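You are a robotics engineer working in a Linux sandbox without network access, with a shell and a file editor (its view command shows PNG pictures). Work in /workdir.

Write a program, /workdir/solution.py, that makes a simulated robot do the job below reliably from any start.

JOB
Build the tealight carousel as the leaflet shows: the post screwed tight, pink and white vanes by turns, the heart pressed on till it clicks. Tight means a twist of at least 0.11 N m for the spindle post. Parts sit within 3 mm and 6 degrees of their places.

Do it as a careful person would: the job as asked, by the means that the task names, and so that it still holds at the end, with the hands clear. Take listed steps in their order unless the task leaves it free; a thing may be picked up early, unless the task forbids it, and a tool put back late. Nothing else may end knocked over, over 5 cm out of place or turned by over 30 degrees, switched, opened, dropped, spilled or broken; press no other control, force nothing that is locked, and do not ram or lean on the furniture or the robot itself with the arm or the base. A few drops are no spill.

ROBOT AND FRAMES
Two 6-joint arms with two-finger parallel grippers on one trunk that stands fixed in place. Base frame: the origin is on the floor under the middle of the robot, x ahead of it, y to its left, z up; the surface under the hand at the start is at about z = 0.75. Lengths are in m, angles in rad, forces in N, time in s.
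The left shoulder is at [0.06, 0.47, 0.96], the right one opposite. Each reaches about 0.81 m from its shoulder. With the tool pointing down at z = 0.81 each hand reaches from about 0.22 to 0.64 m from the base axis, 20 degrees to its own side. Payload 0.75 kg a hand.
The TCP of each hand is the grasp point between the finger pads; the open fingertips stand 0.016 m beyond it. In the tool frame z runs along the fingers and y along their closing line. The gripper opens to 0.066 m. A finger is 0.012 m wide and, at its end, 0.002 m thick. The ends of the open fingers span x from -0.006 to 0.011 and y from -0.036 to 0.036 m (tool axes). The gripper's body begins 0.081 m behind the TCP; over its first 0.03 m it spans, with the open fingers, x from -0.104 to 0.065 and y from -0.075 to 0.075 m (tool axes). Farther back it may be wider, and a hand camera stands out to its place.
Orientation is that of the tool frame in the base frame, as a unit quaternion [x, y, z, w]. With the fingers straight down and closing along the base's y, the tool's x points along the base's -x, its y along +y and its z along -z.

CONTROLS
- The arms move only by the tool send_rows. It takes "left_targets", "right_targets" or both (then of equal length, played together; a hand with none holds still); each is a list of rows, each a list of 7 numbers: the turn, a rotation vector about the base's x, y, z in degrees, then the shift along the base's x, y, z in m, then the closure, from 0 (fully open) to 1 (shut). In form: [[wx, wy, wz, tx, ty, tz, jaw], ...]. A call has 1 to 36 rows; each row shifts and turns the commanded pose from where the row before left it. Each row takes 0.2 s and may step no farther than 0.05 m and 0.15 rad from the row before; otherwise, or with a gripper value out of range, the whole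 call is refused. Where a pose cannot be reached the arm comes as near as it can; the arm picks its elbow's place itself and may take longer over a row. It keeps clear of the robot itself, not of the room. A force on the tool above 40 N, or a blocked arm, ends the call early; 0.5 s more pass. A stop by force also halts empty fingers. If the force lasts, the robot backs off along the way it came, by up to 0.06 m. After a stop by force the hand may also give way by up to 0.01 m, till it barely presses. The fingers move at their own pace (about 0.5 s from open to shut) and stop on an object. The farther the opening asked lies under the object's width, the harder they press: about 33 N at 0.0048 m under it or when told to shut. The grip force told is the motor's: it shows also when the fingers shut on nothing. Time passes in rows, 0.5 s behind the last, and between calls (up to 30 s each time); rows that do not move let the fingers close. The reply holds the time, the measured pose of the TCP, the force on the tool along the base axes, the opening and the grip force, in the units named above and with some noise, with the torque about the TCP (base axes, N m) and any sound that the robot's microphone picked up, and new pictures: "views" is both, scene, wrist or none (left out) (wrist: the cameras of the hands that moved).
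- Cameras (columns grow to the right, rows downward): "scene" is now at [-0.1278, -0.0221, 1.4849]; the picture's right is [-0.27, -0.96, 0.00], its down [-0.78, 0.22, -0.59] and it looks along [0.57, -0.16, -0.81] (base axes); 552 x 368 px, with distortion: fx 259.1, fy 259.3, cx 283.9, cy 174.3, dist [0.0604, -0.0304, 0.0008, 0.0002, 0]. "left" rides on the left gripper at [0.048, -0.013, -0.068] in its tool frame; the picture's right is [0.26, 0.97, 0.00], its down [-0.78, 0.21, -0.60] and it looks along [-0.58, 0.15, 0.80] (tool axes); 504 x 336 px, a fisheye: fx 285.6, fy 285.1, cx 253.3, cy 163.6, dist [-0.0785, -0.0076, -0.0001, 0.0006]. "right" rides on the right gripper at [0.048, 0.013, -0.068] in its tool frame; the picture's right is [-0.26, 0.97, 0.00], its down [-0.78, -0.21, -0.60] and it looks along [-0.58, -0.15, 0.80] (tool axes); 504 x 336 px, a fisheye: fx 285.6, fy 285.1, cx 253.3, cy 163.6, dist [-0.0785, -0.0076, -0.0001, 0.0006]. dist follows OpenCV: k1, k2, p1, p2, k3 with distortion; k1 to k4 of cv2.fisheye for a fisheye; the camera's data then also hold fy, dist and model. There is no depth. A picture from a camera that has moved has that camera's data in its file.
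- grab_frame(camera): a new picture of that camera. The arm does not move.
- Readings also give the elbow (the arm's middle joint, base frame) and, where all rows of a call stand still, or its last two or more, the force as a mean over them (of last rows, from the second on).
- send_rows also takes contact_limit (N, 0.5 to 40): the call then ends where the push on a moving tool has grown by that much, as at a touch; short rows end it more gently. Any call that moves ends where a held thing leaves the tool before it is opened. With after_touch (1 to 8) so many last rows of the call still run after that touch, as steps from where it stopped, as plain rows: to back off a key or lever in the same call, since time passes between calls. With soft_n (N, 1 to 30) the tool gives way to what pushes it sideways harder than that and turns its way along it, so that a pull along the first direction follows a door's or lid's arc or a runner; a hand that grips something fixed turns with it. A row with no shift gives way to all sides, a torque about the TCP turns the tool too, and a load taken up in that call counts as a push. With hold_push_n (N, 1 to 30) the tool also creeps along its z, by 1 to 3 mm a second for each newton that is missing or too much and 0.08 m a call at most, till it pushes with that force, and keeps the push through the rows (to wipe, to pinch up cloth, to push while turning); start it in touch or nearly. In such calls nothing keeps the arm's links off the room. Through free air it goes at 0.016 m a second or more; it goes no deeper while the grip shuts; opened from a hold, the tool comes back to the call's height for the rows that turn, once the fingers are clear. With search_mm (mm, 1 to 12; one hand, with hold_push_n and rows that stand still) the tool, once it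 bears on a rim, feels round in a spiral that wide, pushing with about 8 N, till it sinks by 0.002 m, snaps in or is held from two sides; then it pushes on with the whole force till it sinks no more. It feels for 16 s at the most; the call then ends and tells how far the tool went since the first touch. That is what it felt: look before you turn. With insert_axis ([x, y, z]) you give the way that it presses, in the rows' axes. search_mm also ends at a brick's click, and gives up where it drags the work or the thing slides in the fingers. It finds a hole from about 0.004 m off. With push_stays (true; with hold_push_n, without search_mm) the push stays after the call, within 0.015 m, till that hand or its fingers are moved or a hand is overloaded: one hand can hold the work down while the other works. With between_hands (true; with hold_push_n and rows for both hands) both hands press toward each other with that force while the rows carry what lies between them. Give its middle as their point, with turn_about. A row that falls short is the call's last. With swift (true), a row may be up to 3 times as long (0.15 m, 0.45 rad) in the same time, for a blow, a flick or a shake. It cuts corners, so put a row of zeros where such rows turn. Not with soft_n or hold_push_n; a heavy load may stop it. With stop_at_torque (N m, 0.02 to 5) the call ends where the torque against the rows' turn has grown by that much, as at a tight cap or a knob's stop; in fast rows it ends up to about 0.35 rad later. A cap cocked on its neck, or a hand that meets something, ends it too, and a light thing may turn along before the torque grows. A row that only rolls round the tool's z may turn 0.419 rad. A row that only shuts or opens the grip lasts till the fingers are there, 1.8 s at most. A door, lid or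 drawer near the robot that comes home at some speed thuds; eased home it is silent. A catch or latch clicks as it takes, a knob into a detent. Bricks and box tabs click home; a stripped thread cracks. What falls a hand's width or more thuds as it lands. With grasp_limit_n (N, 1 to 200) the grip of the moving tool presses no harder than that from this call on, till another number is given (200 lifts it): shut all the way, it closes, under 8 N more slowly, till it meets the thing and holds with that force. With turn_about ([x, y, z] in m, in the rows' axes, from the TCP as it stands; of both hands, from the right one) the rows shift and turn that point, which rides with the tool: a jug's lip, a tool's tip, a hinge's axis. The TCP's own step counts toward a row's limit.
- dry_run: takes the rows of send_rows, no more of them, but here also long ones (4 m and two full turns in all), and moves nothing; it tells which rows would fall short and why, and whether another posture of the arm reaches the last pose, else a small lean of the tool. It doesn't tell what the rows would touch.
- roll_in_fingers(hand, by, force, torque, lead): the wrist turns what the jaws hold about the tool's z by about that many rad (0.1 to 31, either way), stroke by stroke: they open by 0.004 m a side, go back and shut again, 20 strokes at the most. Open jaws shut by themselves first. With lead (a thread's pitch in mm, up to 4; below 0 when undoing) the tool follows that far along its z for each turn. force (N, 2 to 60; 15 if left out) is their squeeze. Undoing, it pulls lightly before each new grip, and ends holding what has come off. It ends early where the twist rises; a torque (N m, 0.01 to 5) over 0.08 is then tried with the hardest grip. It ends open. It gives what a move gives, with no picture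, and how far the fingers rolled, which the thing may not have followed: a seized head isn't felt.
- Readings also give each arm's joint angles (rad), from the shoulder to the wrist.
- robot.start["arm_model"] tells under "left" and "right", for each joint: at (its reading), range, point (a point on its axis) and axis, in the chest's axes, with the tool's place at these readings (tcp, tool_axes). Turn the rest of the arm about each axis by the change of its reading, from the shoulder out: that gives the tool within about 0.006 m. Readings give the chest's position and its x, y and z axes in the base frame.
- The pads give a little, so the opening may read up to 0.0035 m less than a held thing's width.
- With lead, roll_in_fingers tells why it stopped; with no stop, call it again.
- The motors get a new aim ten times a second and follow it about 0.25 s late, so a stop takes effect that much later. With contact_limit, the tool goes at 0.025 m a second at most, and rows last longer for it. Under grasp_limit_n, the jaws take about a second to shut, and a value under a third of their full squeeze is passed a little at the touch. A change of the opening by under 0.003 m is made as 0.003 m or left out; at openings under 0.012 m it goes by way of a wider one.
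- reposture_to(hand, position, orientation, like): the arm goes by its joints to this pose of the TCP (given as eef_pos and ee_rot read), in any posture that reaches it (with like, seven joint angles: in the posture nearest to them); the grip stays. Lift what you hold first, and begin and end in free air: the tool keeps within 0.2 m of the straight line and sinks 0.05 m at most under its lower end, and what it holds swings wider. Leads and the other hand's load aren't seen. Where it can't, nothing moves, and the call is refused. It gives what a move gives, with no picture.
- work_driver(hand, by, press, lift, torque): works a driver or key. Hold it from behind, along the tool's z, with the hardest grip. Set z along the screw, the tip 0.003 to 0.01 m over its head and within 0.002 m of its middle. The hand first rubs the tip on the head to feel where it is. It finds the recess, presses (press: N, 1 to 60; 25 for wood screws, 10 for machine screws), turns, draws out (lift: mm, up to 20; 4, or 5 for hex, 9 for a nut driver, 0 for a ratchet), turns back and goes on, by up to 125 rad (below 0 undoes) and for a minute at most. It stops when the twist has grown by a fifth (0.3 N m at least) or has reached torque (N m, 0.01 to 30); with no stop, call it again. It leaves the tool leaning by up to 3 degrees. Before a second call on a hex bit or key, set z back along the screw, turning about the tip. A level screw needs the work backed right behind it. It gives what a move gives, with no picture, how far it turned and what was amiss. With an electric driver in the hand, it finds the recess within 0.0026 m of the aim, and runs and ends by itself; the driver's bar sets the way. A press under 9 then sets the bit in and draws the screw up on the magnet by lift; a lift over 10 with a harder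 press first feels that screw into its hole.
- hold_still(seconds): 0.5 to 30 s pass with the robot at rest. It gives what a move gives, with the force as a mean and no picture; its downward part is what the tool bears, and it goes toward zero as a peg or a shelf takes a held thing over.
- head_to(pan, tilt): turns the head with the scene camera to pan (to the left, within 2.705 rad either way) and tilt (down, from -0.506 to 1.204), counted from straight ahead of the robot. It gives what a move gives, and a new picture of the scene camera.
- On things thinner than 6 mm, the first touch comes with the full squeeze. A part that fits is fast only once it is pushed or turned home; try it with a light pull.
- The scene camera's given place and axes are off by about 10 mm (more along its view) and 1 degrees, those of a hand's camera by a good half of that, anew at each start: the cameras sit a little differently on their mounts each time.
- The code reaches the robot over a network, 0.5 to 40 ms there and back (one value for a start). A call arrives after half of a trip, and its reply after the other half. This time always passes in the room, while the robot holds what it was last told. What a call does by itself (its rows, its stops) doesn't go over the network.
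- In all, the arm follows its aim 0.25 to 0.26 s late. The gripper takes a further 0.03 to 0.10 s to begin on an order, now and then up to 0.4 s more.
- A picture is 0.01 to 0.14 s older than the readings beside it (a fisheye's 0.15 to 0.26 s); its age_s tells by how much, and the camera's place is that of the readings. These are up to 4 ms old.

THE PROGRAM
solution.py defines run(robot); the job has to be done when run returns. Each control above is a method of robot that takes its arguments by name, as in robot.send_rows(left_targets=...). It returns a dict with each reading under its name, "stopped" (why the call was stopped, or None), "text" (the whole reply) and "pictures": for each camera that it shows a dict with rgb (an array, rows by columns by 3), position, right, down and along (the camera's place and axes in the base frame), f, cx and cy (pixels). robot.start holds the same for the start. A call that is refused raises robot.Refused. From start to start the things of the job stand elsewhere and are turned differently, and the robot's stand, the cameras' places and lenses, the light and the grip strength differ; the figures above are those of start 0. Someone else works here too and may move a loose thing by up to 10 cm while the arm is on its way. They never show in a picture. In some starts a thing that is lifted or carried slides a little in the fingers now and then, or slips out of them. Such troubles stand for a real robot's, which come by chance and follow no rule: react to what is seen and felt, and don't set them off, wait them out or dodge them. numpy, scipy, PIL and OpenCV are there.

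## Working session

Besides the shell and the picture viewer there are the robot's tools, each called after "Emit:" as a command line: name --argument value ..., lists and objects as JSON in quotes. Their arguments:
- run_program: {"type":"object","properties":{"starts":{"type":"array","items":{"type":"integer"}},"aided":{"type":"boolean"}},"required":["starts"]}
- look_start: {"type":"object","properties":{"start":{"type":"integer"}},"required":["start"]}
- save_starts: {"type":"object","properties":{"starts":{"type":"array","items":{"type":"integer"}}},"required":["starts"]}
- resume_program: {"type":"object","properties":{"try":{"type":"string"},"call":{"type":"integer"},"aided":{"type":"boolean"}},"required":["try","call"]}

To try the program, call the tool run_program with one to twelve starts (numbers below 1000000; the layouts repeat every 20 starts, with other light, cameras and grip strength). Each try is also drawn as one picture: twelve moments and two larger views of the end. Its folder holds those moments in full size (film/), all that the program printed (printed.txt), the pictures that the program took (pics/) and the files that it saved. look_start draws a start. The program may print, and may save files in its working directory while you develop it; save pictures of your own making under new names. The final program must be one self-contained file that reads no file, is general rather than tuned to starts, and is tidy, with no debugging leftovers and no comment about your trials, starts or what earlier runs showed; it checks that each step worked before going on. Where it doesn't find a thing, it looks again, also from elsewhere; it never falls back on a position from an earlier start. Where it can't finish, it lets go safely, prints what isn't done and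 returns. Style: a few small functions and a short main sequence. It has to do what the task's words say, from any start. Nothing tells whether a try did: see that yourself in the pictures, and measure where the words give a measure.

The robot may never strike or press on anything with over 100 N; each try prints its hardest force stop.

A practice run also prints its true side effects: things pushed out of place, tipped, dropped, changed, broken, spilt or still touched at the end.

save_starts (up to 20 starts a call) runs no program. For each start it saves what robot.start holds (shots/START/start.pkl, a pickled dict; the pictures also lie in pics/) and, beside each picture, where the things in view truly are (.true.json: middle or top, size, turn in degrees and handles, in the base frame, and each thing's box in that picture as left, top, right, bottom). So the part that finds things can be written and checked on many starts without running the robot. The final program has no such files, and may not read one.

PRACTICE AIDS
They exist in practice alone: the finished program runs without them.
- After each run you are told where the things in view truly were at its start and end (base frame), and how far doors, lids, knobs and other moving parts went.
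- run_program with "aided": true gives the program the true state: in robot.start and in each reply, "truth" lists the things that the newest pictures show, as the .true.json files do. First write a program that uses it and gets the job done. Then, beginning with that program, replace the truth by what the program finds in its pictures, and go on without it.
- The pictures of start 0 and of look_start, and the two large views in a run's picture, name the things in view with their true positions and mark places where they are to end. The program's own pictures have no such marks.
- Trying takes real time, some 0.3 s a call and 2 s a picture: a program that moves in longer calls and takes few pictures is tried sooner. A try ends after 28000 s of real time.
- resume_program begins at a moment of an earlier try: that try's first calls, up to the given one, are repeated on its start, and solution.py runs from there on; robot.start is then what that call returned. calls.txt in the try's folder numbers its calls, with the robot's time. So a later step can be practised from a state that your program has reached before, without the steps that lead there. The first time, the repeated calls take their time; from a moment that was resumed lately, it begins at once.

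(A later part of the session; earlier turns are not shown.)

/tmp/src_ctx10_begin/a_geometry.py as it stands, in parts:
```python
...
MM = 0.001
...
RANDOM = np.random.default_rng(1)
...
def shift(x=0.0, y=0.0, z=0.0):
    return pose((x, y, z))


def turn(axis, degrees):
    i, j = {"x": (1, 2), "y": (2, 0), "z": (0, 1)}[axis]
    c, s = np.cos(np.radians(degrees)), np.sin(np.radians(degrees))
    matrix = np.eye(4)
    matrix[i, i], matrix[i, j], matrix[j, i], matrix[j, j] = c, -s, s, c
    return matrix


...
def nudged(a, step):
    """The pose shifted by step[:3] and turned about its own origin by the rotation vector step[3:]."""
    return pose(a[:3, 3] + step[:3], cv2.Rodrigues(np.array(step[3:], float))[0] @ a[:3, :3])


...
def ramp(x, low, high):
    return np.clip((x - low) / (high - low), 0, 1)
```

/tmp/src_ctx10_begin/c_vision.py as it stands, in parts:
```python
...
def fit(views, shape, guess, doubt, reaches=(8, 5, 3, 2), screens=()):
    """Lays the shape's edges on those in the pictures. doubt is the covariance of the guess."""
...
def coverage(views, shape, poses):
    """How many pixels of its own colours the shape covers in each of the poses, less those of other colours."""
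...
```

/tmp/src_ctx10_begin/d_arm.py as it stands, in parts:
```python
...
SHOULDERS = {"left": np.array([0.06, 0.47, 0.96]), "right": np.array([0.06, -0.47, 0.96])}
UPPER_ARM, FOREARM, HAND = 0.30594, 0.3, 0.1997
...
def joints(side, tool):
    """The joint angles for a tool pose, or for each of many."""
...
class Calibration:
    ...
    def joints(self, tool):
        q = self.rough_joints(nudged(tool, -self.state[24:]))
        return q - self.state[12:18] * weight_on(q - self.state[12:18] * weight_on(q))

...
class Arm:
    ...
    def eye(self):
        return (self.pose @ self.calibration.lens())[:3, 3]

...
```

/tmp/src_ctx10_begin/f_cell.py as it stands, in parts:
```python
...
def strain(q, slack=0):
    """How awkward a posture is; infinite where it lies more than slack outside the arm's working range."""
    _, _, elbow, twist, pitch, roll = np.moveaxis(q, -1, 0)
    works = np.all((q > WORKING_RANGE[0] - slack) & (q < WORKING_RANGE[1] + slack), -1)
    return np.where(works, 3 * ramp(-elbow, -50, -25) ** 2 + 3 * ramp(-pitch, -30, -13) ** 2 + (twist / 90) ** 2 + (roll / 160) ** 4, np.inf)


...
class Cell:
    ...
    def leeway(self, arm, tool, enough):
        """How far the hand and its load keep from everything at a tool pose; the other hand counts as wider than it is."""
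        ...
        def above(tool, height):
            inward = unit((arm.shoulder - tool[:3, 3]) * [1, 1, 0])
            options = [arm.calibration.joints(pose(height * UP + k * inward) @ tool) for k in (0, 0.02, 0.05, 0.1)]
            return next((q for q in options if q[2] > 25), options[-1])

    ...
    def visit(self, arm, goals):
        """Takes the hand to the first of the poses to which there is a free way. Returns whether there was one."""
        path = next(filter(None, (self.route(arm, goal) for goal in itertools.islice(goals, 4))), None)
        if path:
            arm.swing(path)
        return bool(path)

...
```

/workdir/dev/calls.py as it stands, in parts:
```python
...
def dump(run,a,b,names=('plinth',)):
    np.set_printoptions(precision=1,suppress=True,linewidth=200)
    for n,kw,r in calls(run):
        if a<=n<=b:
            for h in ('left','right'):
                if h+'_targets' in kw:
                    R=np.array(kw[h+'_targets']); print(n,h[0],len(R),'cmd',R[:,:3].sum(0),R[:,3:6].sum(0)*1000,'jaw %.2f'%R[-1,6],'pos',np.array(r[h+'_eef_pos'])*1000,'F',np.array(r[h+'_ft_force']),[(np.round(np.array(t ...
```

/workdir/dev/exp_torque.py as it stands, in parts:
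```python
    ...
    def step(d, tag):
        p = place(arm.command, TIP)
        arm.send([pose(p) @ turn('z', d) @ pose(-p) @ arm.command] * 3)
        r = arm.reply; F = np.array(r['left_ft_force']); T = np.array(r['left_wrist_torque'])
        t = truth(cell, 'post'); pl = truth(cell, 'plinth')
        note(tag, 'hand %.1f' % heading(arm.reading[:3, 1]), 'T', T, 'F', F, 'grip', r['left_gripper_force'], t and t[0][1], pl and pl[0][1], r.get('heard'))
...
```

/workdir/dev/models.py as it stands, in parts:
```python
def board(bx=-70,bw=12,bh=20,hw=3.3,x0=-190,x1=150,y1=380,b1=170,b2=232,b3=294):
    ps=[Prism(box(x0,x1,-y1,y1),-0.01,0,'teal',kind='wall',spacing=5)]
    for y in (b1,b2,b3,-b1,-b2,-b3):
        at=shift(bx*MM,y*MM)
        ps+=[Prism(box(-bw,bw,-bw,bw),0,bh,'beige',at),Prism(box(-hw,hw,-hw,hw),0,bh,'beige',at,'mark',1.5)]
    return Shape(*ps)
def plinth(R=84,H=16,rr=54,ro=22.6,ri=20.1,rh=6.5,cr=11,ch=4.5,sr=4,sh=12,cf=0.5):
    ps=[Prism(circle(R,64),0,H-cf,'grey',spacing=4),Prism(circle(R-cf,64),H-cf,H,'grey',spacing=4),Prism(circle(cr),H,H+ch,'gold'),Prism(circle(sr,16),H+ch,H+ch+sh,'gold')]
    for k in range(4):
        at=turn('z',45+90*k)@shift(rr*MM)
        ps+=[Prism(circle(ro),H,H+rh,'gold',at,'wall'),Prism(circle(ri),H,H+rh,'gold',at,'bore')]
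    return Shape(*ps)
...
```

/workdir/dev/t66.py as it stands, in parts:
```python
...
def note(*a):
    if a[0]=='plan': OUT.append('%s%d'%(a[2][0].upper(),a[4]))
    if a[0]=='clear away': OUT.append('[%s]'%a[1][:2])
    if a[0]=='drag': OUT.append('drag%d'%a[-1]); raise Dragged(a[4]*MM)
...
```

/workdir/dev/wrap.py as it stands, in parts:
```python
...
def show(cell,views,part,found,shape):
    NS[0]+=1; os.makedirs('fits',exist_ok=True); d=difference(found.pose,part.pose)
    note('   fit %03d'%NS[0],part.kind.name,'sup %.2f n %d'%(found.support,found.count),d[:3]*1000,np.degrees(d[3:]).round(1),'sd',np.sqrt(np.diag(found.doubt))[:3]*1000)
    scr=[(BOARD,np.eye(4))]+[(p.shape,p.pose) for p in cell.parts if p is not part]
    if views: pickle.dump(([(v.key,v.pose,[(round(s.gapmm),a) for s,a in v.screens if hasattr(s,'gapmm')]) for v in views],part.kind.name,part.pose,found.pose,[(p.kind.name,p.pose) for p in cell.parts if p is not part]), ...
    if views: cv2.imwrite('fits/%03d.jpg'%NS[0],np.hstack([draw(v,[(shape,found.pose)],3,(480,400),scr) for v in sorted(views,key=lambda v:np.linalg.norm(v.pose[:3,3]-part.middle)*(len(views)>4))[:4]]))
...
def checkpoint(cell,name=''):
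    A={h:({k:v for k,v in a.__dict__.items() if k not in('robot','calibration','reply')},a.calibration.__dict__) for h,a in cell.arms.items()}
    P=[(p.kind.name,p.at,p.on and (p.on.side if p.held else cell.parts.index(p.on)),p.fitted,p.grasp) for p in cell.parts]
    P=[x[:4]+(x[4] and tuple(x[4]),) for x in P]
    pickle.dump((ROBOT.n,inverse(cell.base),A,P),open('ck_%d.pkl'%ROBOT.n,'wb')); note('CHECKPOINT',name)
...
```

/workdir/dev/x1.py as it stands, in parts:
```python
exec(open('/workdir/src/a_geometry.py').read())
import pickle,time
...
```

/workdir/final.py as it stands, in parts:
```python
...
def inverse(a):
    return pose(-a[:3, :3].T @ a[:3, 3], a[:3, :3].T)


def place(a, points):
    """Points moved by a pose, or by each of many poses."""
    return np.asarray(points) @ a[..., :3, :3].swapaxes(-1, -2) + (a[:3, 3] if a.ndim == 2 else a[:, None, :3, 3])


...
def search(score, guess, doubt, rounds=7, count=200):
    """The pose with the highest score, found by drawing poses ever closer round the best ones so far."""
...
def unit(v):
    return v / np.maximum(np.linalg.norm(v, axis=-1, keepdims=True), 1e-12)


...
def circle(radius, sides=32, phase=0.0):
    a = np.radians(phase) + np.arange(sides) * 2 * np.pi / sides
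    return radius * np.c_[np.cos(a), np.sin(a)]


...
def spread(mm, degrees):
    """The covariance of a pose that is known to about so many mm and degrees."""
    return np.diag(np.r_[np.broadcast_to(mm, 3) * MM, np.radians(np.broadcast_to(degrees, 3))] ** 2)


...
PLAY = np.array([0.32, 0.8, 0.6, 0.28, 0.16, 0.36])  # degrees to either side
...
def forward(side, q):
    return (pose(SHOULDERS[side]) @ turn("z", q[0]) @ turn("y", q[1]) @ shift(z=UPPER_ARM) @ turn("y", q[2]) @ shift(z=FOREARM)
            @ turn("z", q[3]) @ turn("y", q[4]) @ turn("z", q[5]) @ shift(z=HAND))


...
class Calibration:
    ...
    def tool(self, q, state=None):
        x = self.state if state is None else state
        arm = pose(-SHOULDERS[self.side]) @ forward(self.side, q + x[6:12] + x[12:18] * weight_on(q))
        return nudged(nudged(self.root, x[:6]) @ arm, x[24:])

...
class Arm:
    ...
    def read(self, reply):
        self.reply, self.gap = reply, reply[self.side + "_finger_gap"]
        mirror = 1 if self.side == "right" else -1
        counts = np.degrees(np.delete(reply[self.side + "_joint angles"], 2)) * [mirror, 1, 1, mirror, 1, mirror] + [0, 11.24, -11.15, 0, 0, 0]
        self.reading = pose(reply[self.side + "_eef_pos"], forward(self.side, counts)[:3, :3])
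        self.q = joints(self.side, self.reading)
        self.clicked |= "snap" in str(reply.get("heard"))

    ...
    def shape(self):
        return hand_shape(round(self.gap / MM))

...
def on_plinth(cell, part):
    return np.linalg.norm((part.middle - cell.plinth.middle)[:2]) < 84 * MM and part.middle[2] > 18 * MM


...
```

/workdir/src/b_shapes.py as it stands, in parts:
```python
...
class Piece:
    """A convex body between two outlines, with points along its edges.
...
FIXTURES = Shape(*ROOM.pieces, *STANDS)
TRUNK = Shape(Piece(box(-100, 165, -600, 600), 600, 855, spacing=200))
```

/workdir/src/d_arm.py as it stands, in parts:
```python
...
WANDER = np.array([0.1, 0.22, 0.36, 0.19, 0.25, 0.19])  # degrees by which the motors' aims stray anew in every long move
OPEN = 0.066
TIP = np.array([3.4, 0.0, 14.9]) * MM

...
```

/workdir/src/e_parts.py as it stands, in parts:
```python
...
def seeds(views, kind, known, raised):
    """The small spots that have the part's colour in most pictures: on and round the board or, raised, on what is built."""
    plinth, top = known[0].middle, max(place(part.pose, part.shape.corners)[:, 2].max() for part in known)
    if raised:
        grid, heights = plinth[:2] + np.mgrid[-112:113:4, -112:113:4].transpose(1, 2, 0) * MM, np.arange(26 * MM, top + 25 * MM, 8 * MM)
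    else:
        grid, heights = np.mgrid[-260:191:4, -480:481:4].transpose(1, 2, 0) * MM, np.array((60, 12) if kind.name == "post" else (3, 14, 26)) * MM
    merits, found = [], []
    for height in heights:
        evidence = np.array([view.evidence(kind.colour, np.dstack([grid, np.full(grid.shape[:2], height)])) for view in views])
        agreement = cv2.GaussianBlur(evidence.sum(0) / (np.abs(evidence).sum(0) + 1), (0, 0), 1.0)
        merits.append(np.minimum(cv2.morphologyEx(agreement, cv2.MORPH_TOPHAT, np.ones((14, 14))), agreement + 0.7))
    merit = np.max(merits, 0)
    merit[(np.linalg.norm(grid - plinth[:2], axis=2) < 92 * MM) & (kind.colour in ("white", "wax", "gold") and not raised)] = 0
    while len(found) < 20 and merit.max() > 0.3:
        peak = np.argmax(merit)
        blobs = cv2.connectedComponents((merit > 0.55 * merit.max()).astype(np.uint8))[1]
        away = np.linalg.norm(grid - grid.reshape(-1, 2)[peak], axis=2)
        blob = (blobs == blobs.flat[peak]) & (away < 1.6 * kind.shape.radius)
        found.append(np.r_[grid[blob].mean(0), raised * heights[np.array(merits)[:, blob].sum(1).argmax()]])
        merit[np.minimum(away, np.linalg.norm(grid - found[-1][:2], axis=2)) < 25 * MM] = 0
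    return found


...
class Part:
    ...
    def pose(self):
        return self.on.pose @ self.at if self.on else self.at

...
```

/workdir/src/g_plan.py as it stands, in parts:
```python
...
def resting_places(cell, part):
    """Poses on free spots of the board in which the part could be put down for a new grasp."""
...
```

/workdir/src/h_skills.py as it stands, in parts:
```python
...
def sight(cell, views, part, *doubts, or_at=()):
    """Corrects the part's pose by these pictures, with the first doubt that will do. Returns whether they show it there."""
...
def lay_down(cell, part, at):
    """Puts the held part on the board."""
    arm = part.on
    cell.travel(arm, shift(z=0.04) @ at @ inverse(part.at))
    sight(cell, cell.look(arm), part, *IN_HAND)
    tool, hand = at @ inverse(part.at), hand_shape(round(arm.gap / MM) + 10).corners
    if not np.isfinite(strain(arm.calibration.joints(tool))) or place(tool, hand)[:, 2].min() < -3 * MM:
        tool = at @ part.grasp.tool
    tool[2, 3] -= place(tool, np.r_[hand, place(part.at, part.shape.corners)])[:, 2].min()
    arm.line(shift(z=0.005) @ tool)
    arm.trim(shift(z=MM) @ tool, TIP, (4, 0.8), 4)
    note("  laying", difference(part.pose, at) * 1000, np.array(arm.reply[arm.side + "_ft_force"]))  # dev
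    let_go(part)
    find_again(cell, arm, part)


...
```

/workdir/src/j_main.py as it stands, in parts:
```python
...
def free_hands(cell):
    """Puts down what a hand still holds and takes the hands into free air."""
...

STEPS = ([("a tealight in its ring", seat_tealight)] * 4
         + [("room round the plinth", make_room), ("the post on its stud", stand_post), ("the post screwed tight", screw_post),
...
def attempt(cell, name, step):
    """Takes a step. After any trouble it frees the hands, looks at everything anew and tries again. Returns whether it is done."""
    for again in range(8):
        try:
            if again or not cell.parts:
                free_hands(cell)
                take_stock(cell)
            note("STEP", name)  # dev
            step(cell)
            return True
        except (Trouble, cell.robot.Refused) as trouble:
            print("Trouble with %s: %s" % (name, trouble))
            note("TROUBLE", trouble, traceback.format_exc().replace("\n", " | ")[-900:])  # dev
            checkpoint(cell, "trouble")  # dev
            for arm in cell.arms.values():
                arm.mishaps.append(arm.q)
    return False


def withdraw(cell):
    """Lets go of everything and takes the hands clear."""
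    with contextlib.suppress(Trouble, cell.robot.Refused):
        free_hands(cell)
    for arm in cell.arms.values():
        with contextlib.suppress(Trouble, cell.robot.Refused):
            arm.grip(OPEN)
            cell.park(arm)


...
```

```bash
cd /workdir; python - <<'EOF'
p='/workdir/src/h_skills.py'; s=open(p).read()
old='''    tool[2, 3] -= place(tool, np.r_[hand, place(part.at, part.shape.corners)])[:, 2].min()
'''
new='''    floor = max(place(at, part.shape.corners)[:, 2].min(), 0)
    tool[2, 3] += floor - place(tool, np.r_[hand, place(part.at, part.shape.corners)])[:, 2].min()
'''
assert old in s
s=s.replace(old,new); open(p,'w').write(s)
EOF
cat dev/build.py; python dev/build.py; awk 'length>132 {print FILENAME":"FNR": "$0}' src/*.py | grep -v "# dev$" | cut -c1-200 | wc -l;  awk 'length>136 {print FILENAME":"FNR": "$0}' src/*.py | grep -v "# dev$" | sed 's#src/##'; head -30 final.py
```

```text
import glob,ast,builtins,sys,re
src=''.join(open(f).read() for f in sorted(glob.glob('/workdir/src/*.py')))
out=''.join(l for l in src.splitlines(True) if not l.rstrip().endswith('# dev'))
open('/workdir/final.py','w').write(out)
t=ast.parse(out); defined=set(dir(builtins)); used={}
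for n in ast.walk(t):
    if isinstance(n,(ast.FunctionDef,ast.ClassDef)): defined.add(n.name)
    elif isinstance(n,ast.arg): defined.add(n.arg)
    elif isinstance(n,ast.alias): defined.add(n.asname or n.name)
    elif isinstance(n,ast.ExceptHandler) and n.name: defined.add(n.name)
    elif isinstance(n,ast.Name): (used.setdefault(n.id,0) if isinstance(n.ctx,ast.Load) else defined.add(n.id))
    elif isinstance(n,ast.Attribute): used.setdefault('.'+n.attr,0)
print('undefined',[u for u in used if u[0]!='.' and u not in defined])
print('unused',[d for d in defined-set(dir(builtins)) if d not in used and '.'+d not in used and not d.startswith('_') and d!='run'])
print(len(out.splitlines()),'lines; longest',max(map(len,out.splitlines())))
undefined []
unused []
1761 lines; longest 157
35
b_shapes.py:23:         lower, upper = (np.c_[ring, np.full(len(ring), z)][::order] for ring, z in ((outline, low), (outline if top is None else top, high)))
b_shapes.py:59:         faces = np.searchsorted(np.cumsum(np.linalg.norm(np.cross(b - a, c - a), axis=1) / 2), (np.arange(count) + 0.5) * hull.area / count)
b_shapes.py:140: TEALIGHT = Shape(Piece(circle(18.9, 48), 0, 15.9, spacing=4), Piece(circle(18.7, 48), 15.9, 16, "wax", spacing=2.5), Piece(circle(0.8, 4), 16, 23))
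c_vision.py:15:         rosy=ramp(red + 0.08 * ramp(light, 205, 250), 0.005, 0.06) * ramp(-red, -0.19, -0.15) * ramp(-yellow, -0.04, -0.02) * ramp(light, 80, 120),
d_arm.py:33:     wrist = np.arctan2(aside[..., 2], across[..., 2]), np.arccos(np.clip(along[..., 2], -1, 1)), np.arctan2(along[..., 1], -along[..., 0])
d_arm.py:132:         counts = np.degrees(np.delete(reply[self.side + "_joint angles"], 2)) * [mirror, 1, 1, mirror, 1, mirror] + [0, 11.24, -11.15, 0, 0, 0]
d_arm.py:152:         elbow = nudged(self.calibration.root, self.calibration.state[:6]) @ turn("z", q[0]) @ turn("y", q[1]) @ shift(z=UPPER_ARM) @ turn("y", q[2])
d_arm.py:183:         self.read(self.robot.reposture_to(hand=self.side, position=self.command[:3, 3].tolist(), like=list(self.reply[self.side + "_joint angles"]),
d_arm.py:238:             step = best_shift(lambda s: ((moves(s) @ lever - wanted) ** 2).sum(-1) / MM ** 2 + 0.02 * (moves(s) ** 2).sum(-1) + 1e-4 * tension(s))
e_parts.py:56:     *[Kind(colour + " vane", VANES[colour], colour, 3, 0.75, 200, VANE_GRASPS, [lying(-38, 11), lying(-74, -6), lying(-100, -13), lying(170)],
e_parts.py:72:         grid, heights = np.mgrid[-260:191:4, -480:481:4].transpose(1, 2, 0) * MM, np.array((60, 12) if kind.name == "post" else (3, 14, 26)) * MM
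e_parts.py:93:     seen = np.array([sample(view.rgb, view.project(face)[None])[0] for view in views if angle(view.pose[:3, 3] - at[:3, 3], at[:3, 2]) < 55])
f_cell.py:12:     return np.where(works, 3 * ramp(-elbow, -50, -25) ** 2 + 3 * ramp(-pitch, -30, -13) ** 2 + (twist / 90) ** 2 + (roll / 160) ** 4, np.inf)
f_cell.py:25:     weights = np.where((np.abs(grid - [-20, 0]) < [170, 380]).all(1) & (radius > 84), 1.0, -1.0) * np.where(np.abs(radius - 84) < 30, 3, 1)
f_cell.py:49:         things = [(FIXTURES, np.eye(4)), (TRUNK, self.base)] + [(p.shape, p.pose) for p in self.parts if p not in ignoring and not p.held]
f_cell.py:141:             for x, y, azimuth, tilt, roll, distance in stations + variety * RANDOM.normal(0, [45, 45, 20, 6, 20, 0], (len(stations), 6)):
f_cell.py:144:                 if self.visit(arm, (tool for tool in options if strain(arm.calibration.joints(tool)) < 3 and self.leeway(arm, tool, 0.021) > 0.02)):
g_plan.py:22:     things = np.concatenate([BOARD.points[BOARD.points[:, 2] > MM]] + [place(p.pose, p.shape.points) for p in cell.parts if p is not part])
g_plan.py:24:              if np.linalg.norm(spot - cell.plinth.pose[:2, 3]) > 0.15 and np.linalg.norm(things[:, :2] - spot, axis=1).min() > shape.radius + 0.006]
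h_skills.py:6: SLACK = {"plinth": spread((2, 2, 0.1), (0.05, 0.05, 2)), "post": spread(1.5, (0.3, 0.3, 0.1)), "hub": spread((1, 1, 0.5), (1.5, 1.5, 6))}
h_skills.py:39:                       for azimuth in range(0, 360, 15) for tilt in tilts for roll in (-30, 0, 30) for farther in (0, 0.03, 0.07, 0.12, 0.18)])
h_skills.py:198:     """A loose part of this name and the carry that takes it to a goal, once it has been put down and grasped anew as often as that needs."""
j_main.py:41:         fits = [fit(views, PLINTH, rough @ turn("z", yaw), spread((6, 6, 0.1), (0.05, 0.05, 8)), (16, 12, 8, 5, 3, 2)) for yaw in range(-45, 45, 15)]
j_main.py:59:             cell.parts = [cell.plinth] + [part for part in cell.parts[1:] if part.fitted or on_plinth(cell, part) and sight(cell, views, part, spread(3, 6))]
import contextlib
import copy
import itertools
from collections import namedtuple
from functools import cached_property, lru_cache, partial

import cv2
import numpy as np
from scipy.spatial import ConvexHull
from scipy.spatial.transform import Rotation

MM = 0.001
UP = np.array([0.0, 0.0, 1.0])
RANDOM = np.random.default_rng(1)


class Trouble(Exception):
    """A step did not come off as planned."""


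# ---------------------------------------------------------------- poses (4 x 4 matrices, angles in degrees)

def pose(position=(0, 0, 0), rotation=None):
    matrix = np.eye(4)
    matrix[:3, 3] = position
    if rotation is not None:
        matrix[:3, :3] = rotation
    return matrix
```

```bash
cd /workdir; cat > dev/fold.py <<'EOF'
"""folds long source lines inside brackets; the AST must stay the same"""
import ast,glob,io,tokenize
LIMIT=130
for f in sorted(glob.glob('/workdir/src/*.py')):
    s=open(f).read(); ref=ast.dump(ast.parse(s)); skip=set()
    while True:
        lines=s.split('\n')
        k=next((i for i,l in enumerate(lines) if len(l)>LIMIT and not l.endswith('# dev') and l not in skip),None)
        if k is None: break
        stack=[]; options=[]; toks=list(tokenize.generate_tokens(io.StringIO(s).readline))
        for i,t in enumerate(toks):
            if t.start[0]==k+1 and stack and i and toks[i-1].end[0]==k+1:
                prev=toks[i-1]
                if prev.string==',' and not any(x.string=='for' for x in toks[max(i-8,0):i] if not any(y.string=='in' for y in toks[toks.index(x):i])) or t.string in('for','if','and','or','+','&','else') or t.string in('*','-','@') and prev.end[1]<t.start[1] and prev.string!=',':
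                    indent=stack[-1]+1
                    if prev.end[1]<=LIMIT and indent+len(lines[k])-t.start[1]<=LIMIT and t.start[1]-indent>12:
                        rank={'for':0,'if':0,'and':1,'or':1,'else':1,'+':2,'&':2,'-':2,'*':3,'@':3}.get(t.string,0.5) if prev.string!=',' else 0.5
                        options.append((len(stack),rank,-t.start[1],prev.end[1],t.start[1],indent))
            if t.type==tokenize.OP and t.string in '([{': stack.append(t.start[1])
            elif t.type==tokenize.OP and t.string in ')]}': stack.pop()
        if not options: skip.add(lines[k]); print('LEFT',f[-12:],lines[k].strip()); continue
        d,r,_,e,b,ind=min(options); l=lines[k]
        lines[k:k+1]=[l[:e],' '*ind+l[b:]]
        if ind>60: print('DEEP',f[-12:],'\n'+'\n'.join(lines[k:k+2]))
        s='\n'.join(lines)
    assert ast.dump(ast.parse(s))==ref; open(f,'w').write(s)
EOF
cp -r src /tmp/src_ctx11a; python - <<'EOF'
def sub(f,*pairs):
    p='/workdir/src/'+f; s=open(p).read()
    for a,b in pairs:
        assert s.count(a)==1,(f,a)
        s=s.replace(a,b)
    open(p,'w').write(s)
sub('a_geometry.py',('import contextlib\n','''"""Builds the tealight carousel.

The hands' cameras find the parts by laying models of them on the pictures; the board in the same pictures tells where the
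hands truly are. Each part is carried to its place, if need be with new grasps on the way, and set in while the other
hand watches. Every step ends with a measurement. After any trouble the program looks at everything anew and tries again.
"""
import contextlib
'''))
sub('b_shapes.py',('''        faces = np.searchsorted(np.cumsum(np.linalg.norm(np.cross(b - a, c - a), axis=1) / 2), (np.arange(count) + 0.5) * hull.area / count)
''','''        areas = np.linalg.norm(np.cross(b - a, c - a), axis=1) / 2
        faces = np.searchsorted(np.cumsum(areas), (np.arange(count) + 0.5) * hull.area / count)
'''))
sub('d_arm.py',('''    wrist = np.arctan2(aside[..., 2], across[..., 2]), np.arccos(np.clip(along[..., 2], -1, 1)), np.arctan2(along[..., 1], -along[..., 0])
    return np.degrees(np.stack([waist, lean, elbow, *wrist], -1))
''','''    twist, roll = np.arctan2(aside[..., 2], across[..., 2]), np.arctan2(along[..., 1], -along[..., 0])
    return np.degrees(np.stack([waist, lean, elbow, twist, np.arccos(np.clip(along[..., 2], -1, 1)), roll], -1))
'''),('''        counts = np.degrees(np.delete(reply[self.side + "_joint angles"], 2)) * [mirror, 1, 1, mirror, 1, mirror] + [0, 11.24, -11.15, 0, 0, 0]
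''','''        counts = np.degrees(np.delete(reply[self.side + "_joint angles"], 2)) * [mirror, 1, 1, mirror, 1, mirror] + ZEROS
'''),('''OPEN = 0.066
''','''ZEROS = np.array([0, 11.24, -11.15, 0, 0, 0])  # degrees at which the joints stand when they read zero
OPEN = 0.066
'''),('''        elbow = nudged(self.calibration.root, self.calibration.state[:6]) @ turn("z", q[0]) @ turn("y", q[1]) @ shift(z=UPPER_ARM) @ turn("y", q[2])
''','''        shoulder = nudged(self.calibration.root, self.calibration.state[:6])
        elbow = shoulder @ turn("z", q[0]) @ turn("y", q[1]) @ shift(z=UPPER_ARM) @ turn("y", q[2])
'''))
sub('e_parts.py',('''        grid, heights = np.mgrid[-260:191:4, -480:481:4].transpose(1, 2, 0) * MM, np.array((60, 12) if kind.name == "post" else (3, 14, 26)) * MM
''','''        grid = np.mgrid[-260:191:4, -480:481:4].transpose(1, 2, 0) * MM
        heights = np.array((60, 12) if kind.name == "post" else (3, 14, 26)) * MM
'''),('''        grid, heights = plinth[:2] + np.mgrid[-112:113:4, -112:113:4].transpose(1, 2, 0) * MM, np.arange(26 * MM, top + 25 * MM, 8 * MM)
''','''        grid = plinth[:2] + np.mgrid[-112:113:4, -112:113:4].transpose(1, 2, 0) * MM
        heights = np.arange(26 * MM, top + 25 * MM, 8 * MM)
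'''))
sub('f_cell.py',('''    return np.where(works, 3 * ramp(-elbow, -50, -25) ** 2 + 3 * ramp(-pitch, -30, -13) ** 2 + (twist / 90) ** 2 + (roll / 160) ** 4, np.inf)
''','''    cost = 3 * ramp(-elbow, -50, -25) ** 2 + 3 * ramp(-pitch, -30, -13) ** 2 + (twist / 90) ** 2 + (roll / 160) ** 4
    return np.where(works, cost, np.inf)
'''),('''    weights = np.where((np.abs(grid - [-20, 0]) < [170, 380]).all(1) & (radius > 84), 1.0, -1.0) * np.where(np.abs(radius - 84) < 30, 3, 1)
''','''    teal = (np.abs(grid - [-20, 0]) < [170, 380]).all(1) & (radius > 84)
    weights = np.where(teal, 1.0, -1.0) * np.where(np.abs(radius - 84) < 30, 3, 1)
'''),('''        things = [(FIXTURES, np.eye(4)), (TRUNK, self.base)] + [(p.shape, p.pose) for p in self.parts if p not in ignoring and not p.held]
        for thing in things:
''','''        parts = [(p.shape, p.pose) for p in self.parts if p not in ignoring and not p.held]
        for thing in [(FIXTURES, np.eye(4)), (TRUNK, self.base)] + parts:
'''),('''            for x, y, azimuth, tilt, roll, distance in stations + variety * RANDOM.normal(0, [45, 45, 20, 6, 20, 0], (len(stations), 6)):
''','''            stations = stations + variety * RANDOM.normal(0, [45, 45, 20, 6, 20, 0], (len(stations), 6))
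            for x, y, azimuth, tilt, roll, distance in stations:
'''),('''                if self.visit(arm, (tool for tool in options if strain(arm.calibration.joints(tool)) < 3 and self.leeway(arm, tool, 0.021) > 0.02)):
''','''                easy = (tool for tool in options if strain(arm.calibration.joints(tool)) < 3)
                if self.visit(arm, (tool for tool in easy if self.leeway(arm, tool, 0.021) > 0.02)):
'''))
sub('h_skills.py',('''"""A loose part of this name and the carry that takes it to a goal, once it has been put down and grasped anew as often as that needs."""''',
'''"""A loose part of this name and the carry that takes it to a goal, after as many new grasps as that needs."""'''))
sub('j_main.py',('''            cell.parts = [cell.plinth] + [part for part in cell.parts[1:] if part.fitted or on_plinth(cell, part) and sight(cell, views, part, spread(3, 6))]
''','''            cell.parts[1:] = [p for p in cell.parts[1:] if p.fitted or on_plinth(cell, p) and sight(cell, views, p, spread(3, 6))]
'''),('''        except (Trouble, cell.robot.Refused) as trouble:
''','''        except (*SETBACKS, cell.robot.Refused) as trouble:
'''),('''    with contextlib.suppress(Trouble, cell.robot.Refused):
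        free_hands(cell)''','''    with contextlib.suppress(*SETBACKS, cell.robot.Refused):
        free_hands(cell)'''),('''        with contextlib.suppress(Trouble, cell.robot.Refused):
            arm.grip''','''        with contextlib.suppress(*SETBACKS, cell.robot.Refused):
            arm.grip'''),('''STEPS = ([''','''SETBACKS = Trouble, ArithmeticError, LookupError, ValueError
STEPS = (['''))
EOF
python dev/fold.py; python dev/build.py
```

```text
DEEP /b_shapes.py 
                  circle(7.3, 24) + [7.6, 35.1], circle(7.3, 24) + [-7.6, 35.1], [(0, 18.3), (12.3, 29.1), (0, 35.1),
                                                                                  (-12.3, 29.1)])])
LEFT src/d_arm.py ahead, aside, up = cw * tool[..., 0, :3] + sw * tool[..., 1, :3], cw * tool[..., 1, :3] - sw * tool[..., 0, :3], tool[..., 2, :3]
DEEP src/d_arm.py 
        self.widths, self.stray, self.unsure = PLAY, np.zeros(6), np.array([np.diag([0.5, 0.2 * width, 0]) ** 2
                                                                            for width in PLAY])
LEFT c/e_parts.py """The pose of a round part that is not upright, tipped about its own x axis. A tealight that shows no wax leans on its wick."""
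LEFT rc/f_cell.py # ---------------------------------------------------------------- the work cell (frame: the board's top under the plinth's middle)
LEFT rc/f_cell.py """Pictures of the whole board, beginning with the plinth from several sides. With variety they are taken from other places."""
LEFT /h_skills.py """The arm, its pose with the fingertips on this spot of the part, and the shift that draws the part towards the open board."""
LEFT rc/j_main.py """Takes a step. After any trouble it frees the hands, looks at everything anew and tries again. Returns whether it is done."""
undefined []
unused []
1803 lines; longest 135
```

```bash
cd /workdir; cat > /tmp/sub.py <<'EOF'
def sub(f,*pairs):
    p='/workdir/src/'+f; s=open(p).read()
    for a,b in pairs:
        assert s.count(a)==1,(f,a,s.count(a))
        s=s.replace(a,b)
    open(p,'w').write(s)
EOF
python - <<'EOF'
exec(open('/tmp/sub.py').read())
sub('b_shapes.py',('''circle(7.3, 24) + [-7.6, 35.1], [(0, 18.3), (12.3, 29.1), (0, 35.1),
                                                                                  (-12.3, 29.1)])])''','''circle(7.3, 24) + [-7.6, 35.1],
                  [(0, 18.3), (12.3, 29.1), (0, 35.1), (-12.3, 29.1)])])'''))
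sub('d_arm.py',('''    ahead, aside, up = cw * tool[..., 0, :3] + sw * tool[..., 1, :3], cw * tool[..., 1, :3] - sw * tool[..., 0, :3], tool[..., 2, :3]
''','''    forth, left, up = np.moveaxis(tool[..., :3, :3], -2, 0)
    ahead, aside = cw * forth + sw * left, cw * left - sw * forth
'''),('''        self.widths, self.stray, self.unsure = PLAY, np.zeros(6), np.array([np.diag([0.5, 0.2 * width, 0]) ** 2
                                                                            for width in PLAY])
''','''        self.widths, self.stray = PLAY, np.zeros(6)
        self.unsure = np.array([np.diag([0.5, 0.2 * width, 0]) ** 2 for width in PLAY])
'''))
sub('e_parts.py',('The pose of a round part that is not upright, tipped about its own x axis. A tealight that shows no wax leans on its wick.','The pose of a round part that is not upright, tipped about its own x axis. A tealight showing no wax is on its wick.'))
sub('f_cell.py',("the work cell (frame: the board's top under the plinth's middle)","the work cell (origin: on the board under the plinth)"),
 ('Pictures of the whole board, beginning with the plinth from several sides. With variety they are taken from other places.','Pictures of the whole board, beginning with the plinth. With variety they are taken from other places.'))
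sub('h_skills.py',('The arm, its pose with the fingertips on this spot of the part, and the shift that draws the part towards the open board.','The arm, its pose with the fingertips on this spot of the part, and the shift that draws it to the open board.'))
sub('j_main.py',('Takes a step. After any trouble it frees the hands, looks at everything anew and tries again. Returns whether it is done.','Takes a step; after any trouble it frees the hands, looks round anew and tries again. Returns whether it is done.'))
EOF
python dev/build.py; diff <(cat /tmp/src_ctx11a/*.py) <(cat src/*.py) | grep '^>' | cut -c1-135 | sed -n 1,200p | awk 'NR>5' | grep -v '^> *"""' | head -120; python -c "
import importlib.util,numpy as np
def L(p):
    s=importlib.util.spec_from_file_location('m',p); m=importlib.util.module_from_spec(s); s.loader.exec_module(m); return m
a=L('/workdir/final.py'); b=L('/tmp/solution_039.py')
T=np.array([a.forward('left',np.random.rand(6)*60+10) for _ in range(5)])
print(np.abs(a.joints('left',T)-b.joints('left',T)).max(), np.abs(a.joints('left',T[0])-b.joints('left',T[0])).max())"
```

```text
undefined []
unused []
1804 lines; longest 130
>         lower, upper = (np.c_[ring, np.full(len(ring), z)][::order]
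>                         for ring, z in ((outline, low), (outline if top is None else top, high)))
>         areas = np.linalg.norm(np.cross(b - a, c - a), axis=1) / 2
>         faces = np.searchsorted(np.cumsum(areas), (np.arange(count) + 0.5) * hull.area / count)
>             enough = min(enough, other.distance(place(to_b, own.points)).min(),
>                          own.distance(place(inverse(to_b), other.points)).min())
> TEALIGHT = Shape(Piece(circle(18.9, 48), 0, 15.9, spacing=4), Piece(circle(18.7, 48), 15.9, 16, "wax", spacing=2.5),
>                  Piece(circle(0.8, 4), 16, 23))
> POST = Shape(Piece(circle(11.8), 0, 15.3, "gold"), Piece(circle(6.7), 15.3, 76.7, "gold"),
>              Piece(circle(12.1), 76.7, 95.4, "gold"),
>                   circle(7.3, 24) + [7.6, 35.1], circle(7.3, 24) + [-7.6, 35.1],
>                   [(0, 18.3), (12.3, 29.1), (0, 35.1), (-12.3, 29.1)])])
>         rosy=ramp(red + 0.08 * ramp(light, 205, 250), 0.005, 0.06) * ramp(-red, -0.19, -0.15) * ramp(-yellow, -0.04, -0.02)
>                 * ramp(light, 80, 120),
> ZEROS = np.array([0, 11.24, -11.15, 0, 0, 0])  # degrees at which the joints stand when they read zero
>     forth, left, up = np.moveaxis(tool[..., :3, :3], -2, 0)
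>     ahead, aside = cw * forth + sw * left, cw * left - sw * forth
>     twist, roll = np.arctan2(aside[..., 2], across[..., 2]), np.arctan2(along[..., 1], -along[..., 0])
>     return np.degrees(np.stack([waist, lean, elbow, twist, np.arccos(np.clip(along[..., 2], -1, 1)), roll], -1))
>         return joints(self.side, pose(SHOULDERS[self.side]) @ inverse(nudged(self.root, self.state[:6]))
>                       @ tools) - self.state[6:12]
>         self.widths, self.stray = PLAY, np.zeros(6)
>         self.unsure = np.array([np.diag([0.5, 0.2 * width, 0]) ** 2 for width in PLAY])
>         counts = np.degrees(np.delete(reply[self.side + "_joint angles"], 2)) * [mirror, 1, 1, mirror, 1, mirror] + ZEROS
>         shoulder = nudged(self.calibration.root, self.calibration.state[:6])
>         elbow = shoulder @ turn("z", q[0]) @ turn("y", q[1]) @ shift(z=UPPER_ARM) @ turn("y", q[2])
>         self.read(self.robot.reposture_to(hand=self.side, position=self.command[:3, 3].tolist(),
>                                           like=list(self.reply[self.side + "_joint angles"]),
>             count = int(max(np.linalg.norm(stride[:3]) / 0.035, np.linalg.norm(stride[3:]) / 0.12,
>                             np.abs(goal - last).max() / 12)) + 1
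>             step = best_shift(lambda s: ((moves(s) @ lever - wanted) ** 2).sum(-1) / MM ** 2 + 0.02 * (moves(s) ** 2).sum(-1)
>                               + 1e-4 * tension(s))
> TEALIGHT_GRASPS = (pinches((0, 0, 6.5), 38, about(0, 20), (0, 12, 24, 34))
>                    + pinches((0, 0, 10.5), 38, about(0, 40), (0, 12, 24), False)
>     Kind("hub", HUB, "brown", 1, 0.62, 200, pinches((0, 0, 7), 57.2, about(30, 60), (15, 25, 32, 40, 48)), LEVEL,
>          about(0, 15)[:4]),
>     *[Kind(colour + " vane", VANES[colour], colour, 3, 0.75, 200, VANE_GRASPS,
>            [lying(-38, 11), lying(-74, -6), lying(-100, -13), lying(170)],
>         grid = plinth[:2] + np.mgrid[-112:113:4, -112:113:4].transpose(1, 2, 0) * MM
>         heights = np.arange(26 * MM, top + 25 * MM, 8 * MM)
>         grid = np.mgrid[-260:191:4, -480:481:4].transpose(1, 2, 0) * MM
>         heights = np.array((60, 12) if kind.name == "post" else (3, 14, 26)) * MM
>     seen = np.array([sample(view.rgb, view.project(face)[None])[0] for view in views
>                      if angle(view.pose[:3, 3] - at[:3, 3], at[:3, 2]) < 55])
>             at = search(lambda trials: coverage(views, kind.shape, trials @ pose(-middle)), guess @ pose(middle), spread(7, 12),
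>                         6, 80)
> # ---------------------------------------------------------------- the work cell (origin: on the board under the plinth)
>     cost = 3 * ramp(-elbow, -50, -25) ** 2 + 3 * ramp(-pitch, -30, -13) ** 2 + (twist / 90) ** 2 + (roll / 160) ** 4
>     return np.where(works, cost, np.inf)
>     teal = (np.abs(grid - [-20, 0]) < [170, 380]).all(1) & (radius > 84)
>     weights = np.where(teal, 1.0, -1.0) * np.where(np.abs(radius - 84) < 30, 3, 1)
>         parts = [(p.shape, p.pose) for p in self.parts if p not in ignoring and not p.held]
>         for thing in [(FIXTURES, np.eye(4)), (TRUNK, self.base)] + parts:
>             path = [arm.q] + [above(tool, h) for tool, h in ((arm.pose, first), (goal, last))
>                               if h] + [arm.calibration.joints(goal)]
>             stations = stations + variety * RANDOM.normal(0, [45, 45, 20, 6, 20, 0], (len(stations), 6))
>             for x, y, azimuth, tilt, roll, distance in stations:
>                 easy = (tool for tool in options if strain(arm.calibration.joints(tool)) < 3)
>                 if self.visit(arm, (tool for tool in easy if self.leeway(arm, tool, 0.021) > 0.02)):
>     things = np.concatenate([BOARD.points[BOARD.points[:, 2] > MM]]
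>                             + [place(p.pose, p.shape.points) for p in cell.parts if p is not part])
>              if np.linalg.norm(spot - cell.plinth.pose[:2, 3]) > 0.15
>              and np.linalg.norm(things[:, :2] - spot, axis=1).min() > shape.radius + 0.006]
>     holds, rolls, places = list(itertools.product(cell.arms.values(),
>                                                   part.kind.grasps)), part.kind.rolls, resting_places(cell, part)
> SLACK = {"plinth": spread((2, 2, 0.1), (0.05, 0.05, 2)), "post": spread(1.5, (0.3, 0.3, 0.1)),
>          "hub": spread((1, 1, 0.5), (1.5, 1.5, 6))}
>                       for azimuth in range(0, 360, 15) for tilt in tilts for roll in (-30, 0, 30)
>                       for farther in (0, 0.03, 0.07, 0.12, 0.18)])
>     costs = (0.3 * strain(angles) + 3 * (unit(eyes - spot) @ unit(across)) ** 2 + 15 * distances
>              + 5 * (distances > nearest + 0.095)
>         if all(cell.room_for(part.shape, pose(step * share + 3 * MM * UP) @ part.pose, MM, [part]) > 0
>                for share in (0.33, 0.67, 1)):
>                 view.pose = base.pose @ inverse(fit([view], base.shape, base.pose, spread(0.5, 0.1), (3, 2),
>                                                     screens).pose) @ view.pose
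>         fits = [fit(views, PLINTH, rough @ turn("z", yaw), spread((6, 6, 0.1), (0.05, 0.05, 8)), (16, 12, 8, 5, 3, 2))
>                 for yaw in range(-45, 45, 15)]
>             cell.parts[1:] = [p for p in cell.parts[1:] if p.fitted or on_plinth(cell, p) and sight(cell, views, p, spread(3, 6))]
> SETBACKS = Trouble, ArithmeticError, LookupError, ValueError
>         except (*SETBACKS, cell.robot.Refused) as trouble:
>     with contextlib.suppress(*SETBACKS, cell.robot.Refused):
>         with contextlib.suppress(*SETBACKS, cell.robot.Refused):
0.0 0.0
```

```bash
cd /workdir; export OMP_NUM_THREADS=1; python - <<'EOF'
exec(open('/tmp/sub.py').read())
sub('d_arm.py',('''        return joints(self.side, pose(SHOULDERS[self.side]) @ inverse(nudged(self.root, self.state[:6]))
                      @ tools) - self.state[6:12]
''','''        to_base = pose(SHOULDERS[self.side]) @ inverse(nudged(self.root, self.state[:6]))
        return joints(self.side, to_base @ tools) - self.state[6:12]
'''))
sub('f_cell.py',('''            path = [arm.q] + [above(tool, h) for tool, h in ((arm.pose, first), (goal, last))
                              if h] + [arm.calibration.joints(goal)]
''','''            between = [above(tool, height) for tool, height in ((arm.pose, first), (goal, last)) if height]
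            path = [arm.q, *between, arm.calibration.joints(goal)]
'''))
sub('g_plan.py',('''    holds, rolls, places = list(itertools.product(cell.arms.values(),
                                                  part.kind.grasps)), part.kind.rolls, resting_places(cell, part)
''','''    holds = list(itertools.product(cell.arms.values(), part.kind.grasps))
    rolls, places = part.kind.rolls, resting_places(cell, part)
'''))
sub('h_skills.py',('''                view.pose = base.pose @ inverse(fit([view], base.shape, base.pose, spread(0.5, 0.1), (3, 2),
                                                    screens).pose) @ view.pose
''','''                seen = fit([view], base.shape, base.pose, spread(0.5, 0.1), (3, 2), screens)
                view.pose = base.pose @ inverse(seen.pose) @ view.pose
'''),('''    costs = (0.3 * strain(angles) + 3 * (unit(eyes - spot) @ unit(across)) ** 2 + 15 * distances
             + 5 * (distances > nearest + 0.095)
             + np.abs(angles - arm.q).max(1) / 150 + 10 * elsewhere''','''    costs = (0.3 * strain(angles) + np.abs(angles - arm.q).max(1) / 150 + 15 * distances + 5 * (distances > nearest + 0.095)
             + 3 * (unit(eyes - spot) @ unit(across)) ** 2 + 10 * elsewhere'''))
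sub('e_parts.py',('''            at = search(lambda trials: coverage(views, kind.shape, trials @ pose(-middle)), guess @ pose(middle), spread(7, 12),
                        6, 80)
''','''            at = search(lambda trials: coverage(views, kind.shape, trials @ pose(-middle)),
                        guess @ pose(middle), spread(7, 12), 6, 80)
'''))
sub('b_shapes.py',('''Piece(circle(6.7), 15.3, 76.7, "gold"),
             Piece(circle(12.1), 76.7, 95.4, "gold"),
             Piece''','''Piece(circle(6.7), 15.3, 76.7, "gold"),
             Piece(circle(12.1), 76.7, 95.4, "gold"), Piece'''))
sub('c_vision.py',('''        rosy=ramp(red + 0.08 * ramp(light, 205, 250), 0.005, 0.06) * ramp(-red, -0.19, -0.15) * ramp(-yellow, -0.04, -0.02)
                * ramp(light, 80, 120),''','''        rosy=(ramp(red + 0.08 * ramp(light, 205, 250), 0.005, 0.06) * ramp(-red, -0.19, -0.15)
              * ramp(-yellow, -0.04, -0.02) * ramp(light, 80, 120)),'''))
EOF
python dev/build.py; (timeout 400 python dev/t38.py 11 12 2>&1 | tail -6 | cut -c1-200) & timeout 400 python dev/t64.py 042_start92:41 042_start93:41 042_start94:41 042_start91:41 042_start96:41 2>&1 | cut -c1-160; wait
```

```text
undefined []
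unused []
1802 lines; longest 130
11  tR tR tR tR  pL hR pL>-38L pR>-38R pR>-38R wL>-38L wR wL>-74L>-38L hR 9s
12  tR tL tR tR  pL hR pL>-38R pRt>-38R>-38R pR wR>-38R wL>-38L wL>-38L hR 10s
042_start92:41 18 views known 1 old 13 new 13 13s
042_start93:41 18 views known 1 old 13 new 13 19s
    pink vane [-129.  203.   16.] tilt 106 sup 0.98 | true [-131.  212.   11.] 75
042_start94:41 18 views known 1 old 13 new 13 14s
042_start91:41 18 views known 1 old 13 new 13 18s
042_start96:41 18 views known 1 old 13 new 13 7s
```

```bash
cd /workdir; python dev/build.py; cp final.py solution.py; cp final.py /tmp/solution_043.py; cp -r src /tmp/src_043; grep -c "note(\|checkpoint(\|show(" solution.py
```

```text
undefined []
unused []
1802 lines; longest 130
0
```

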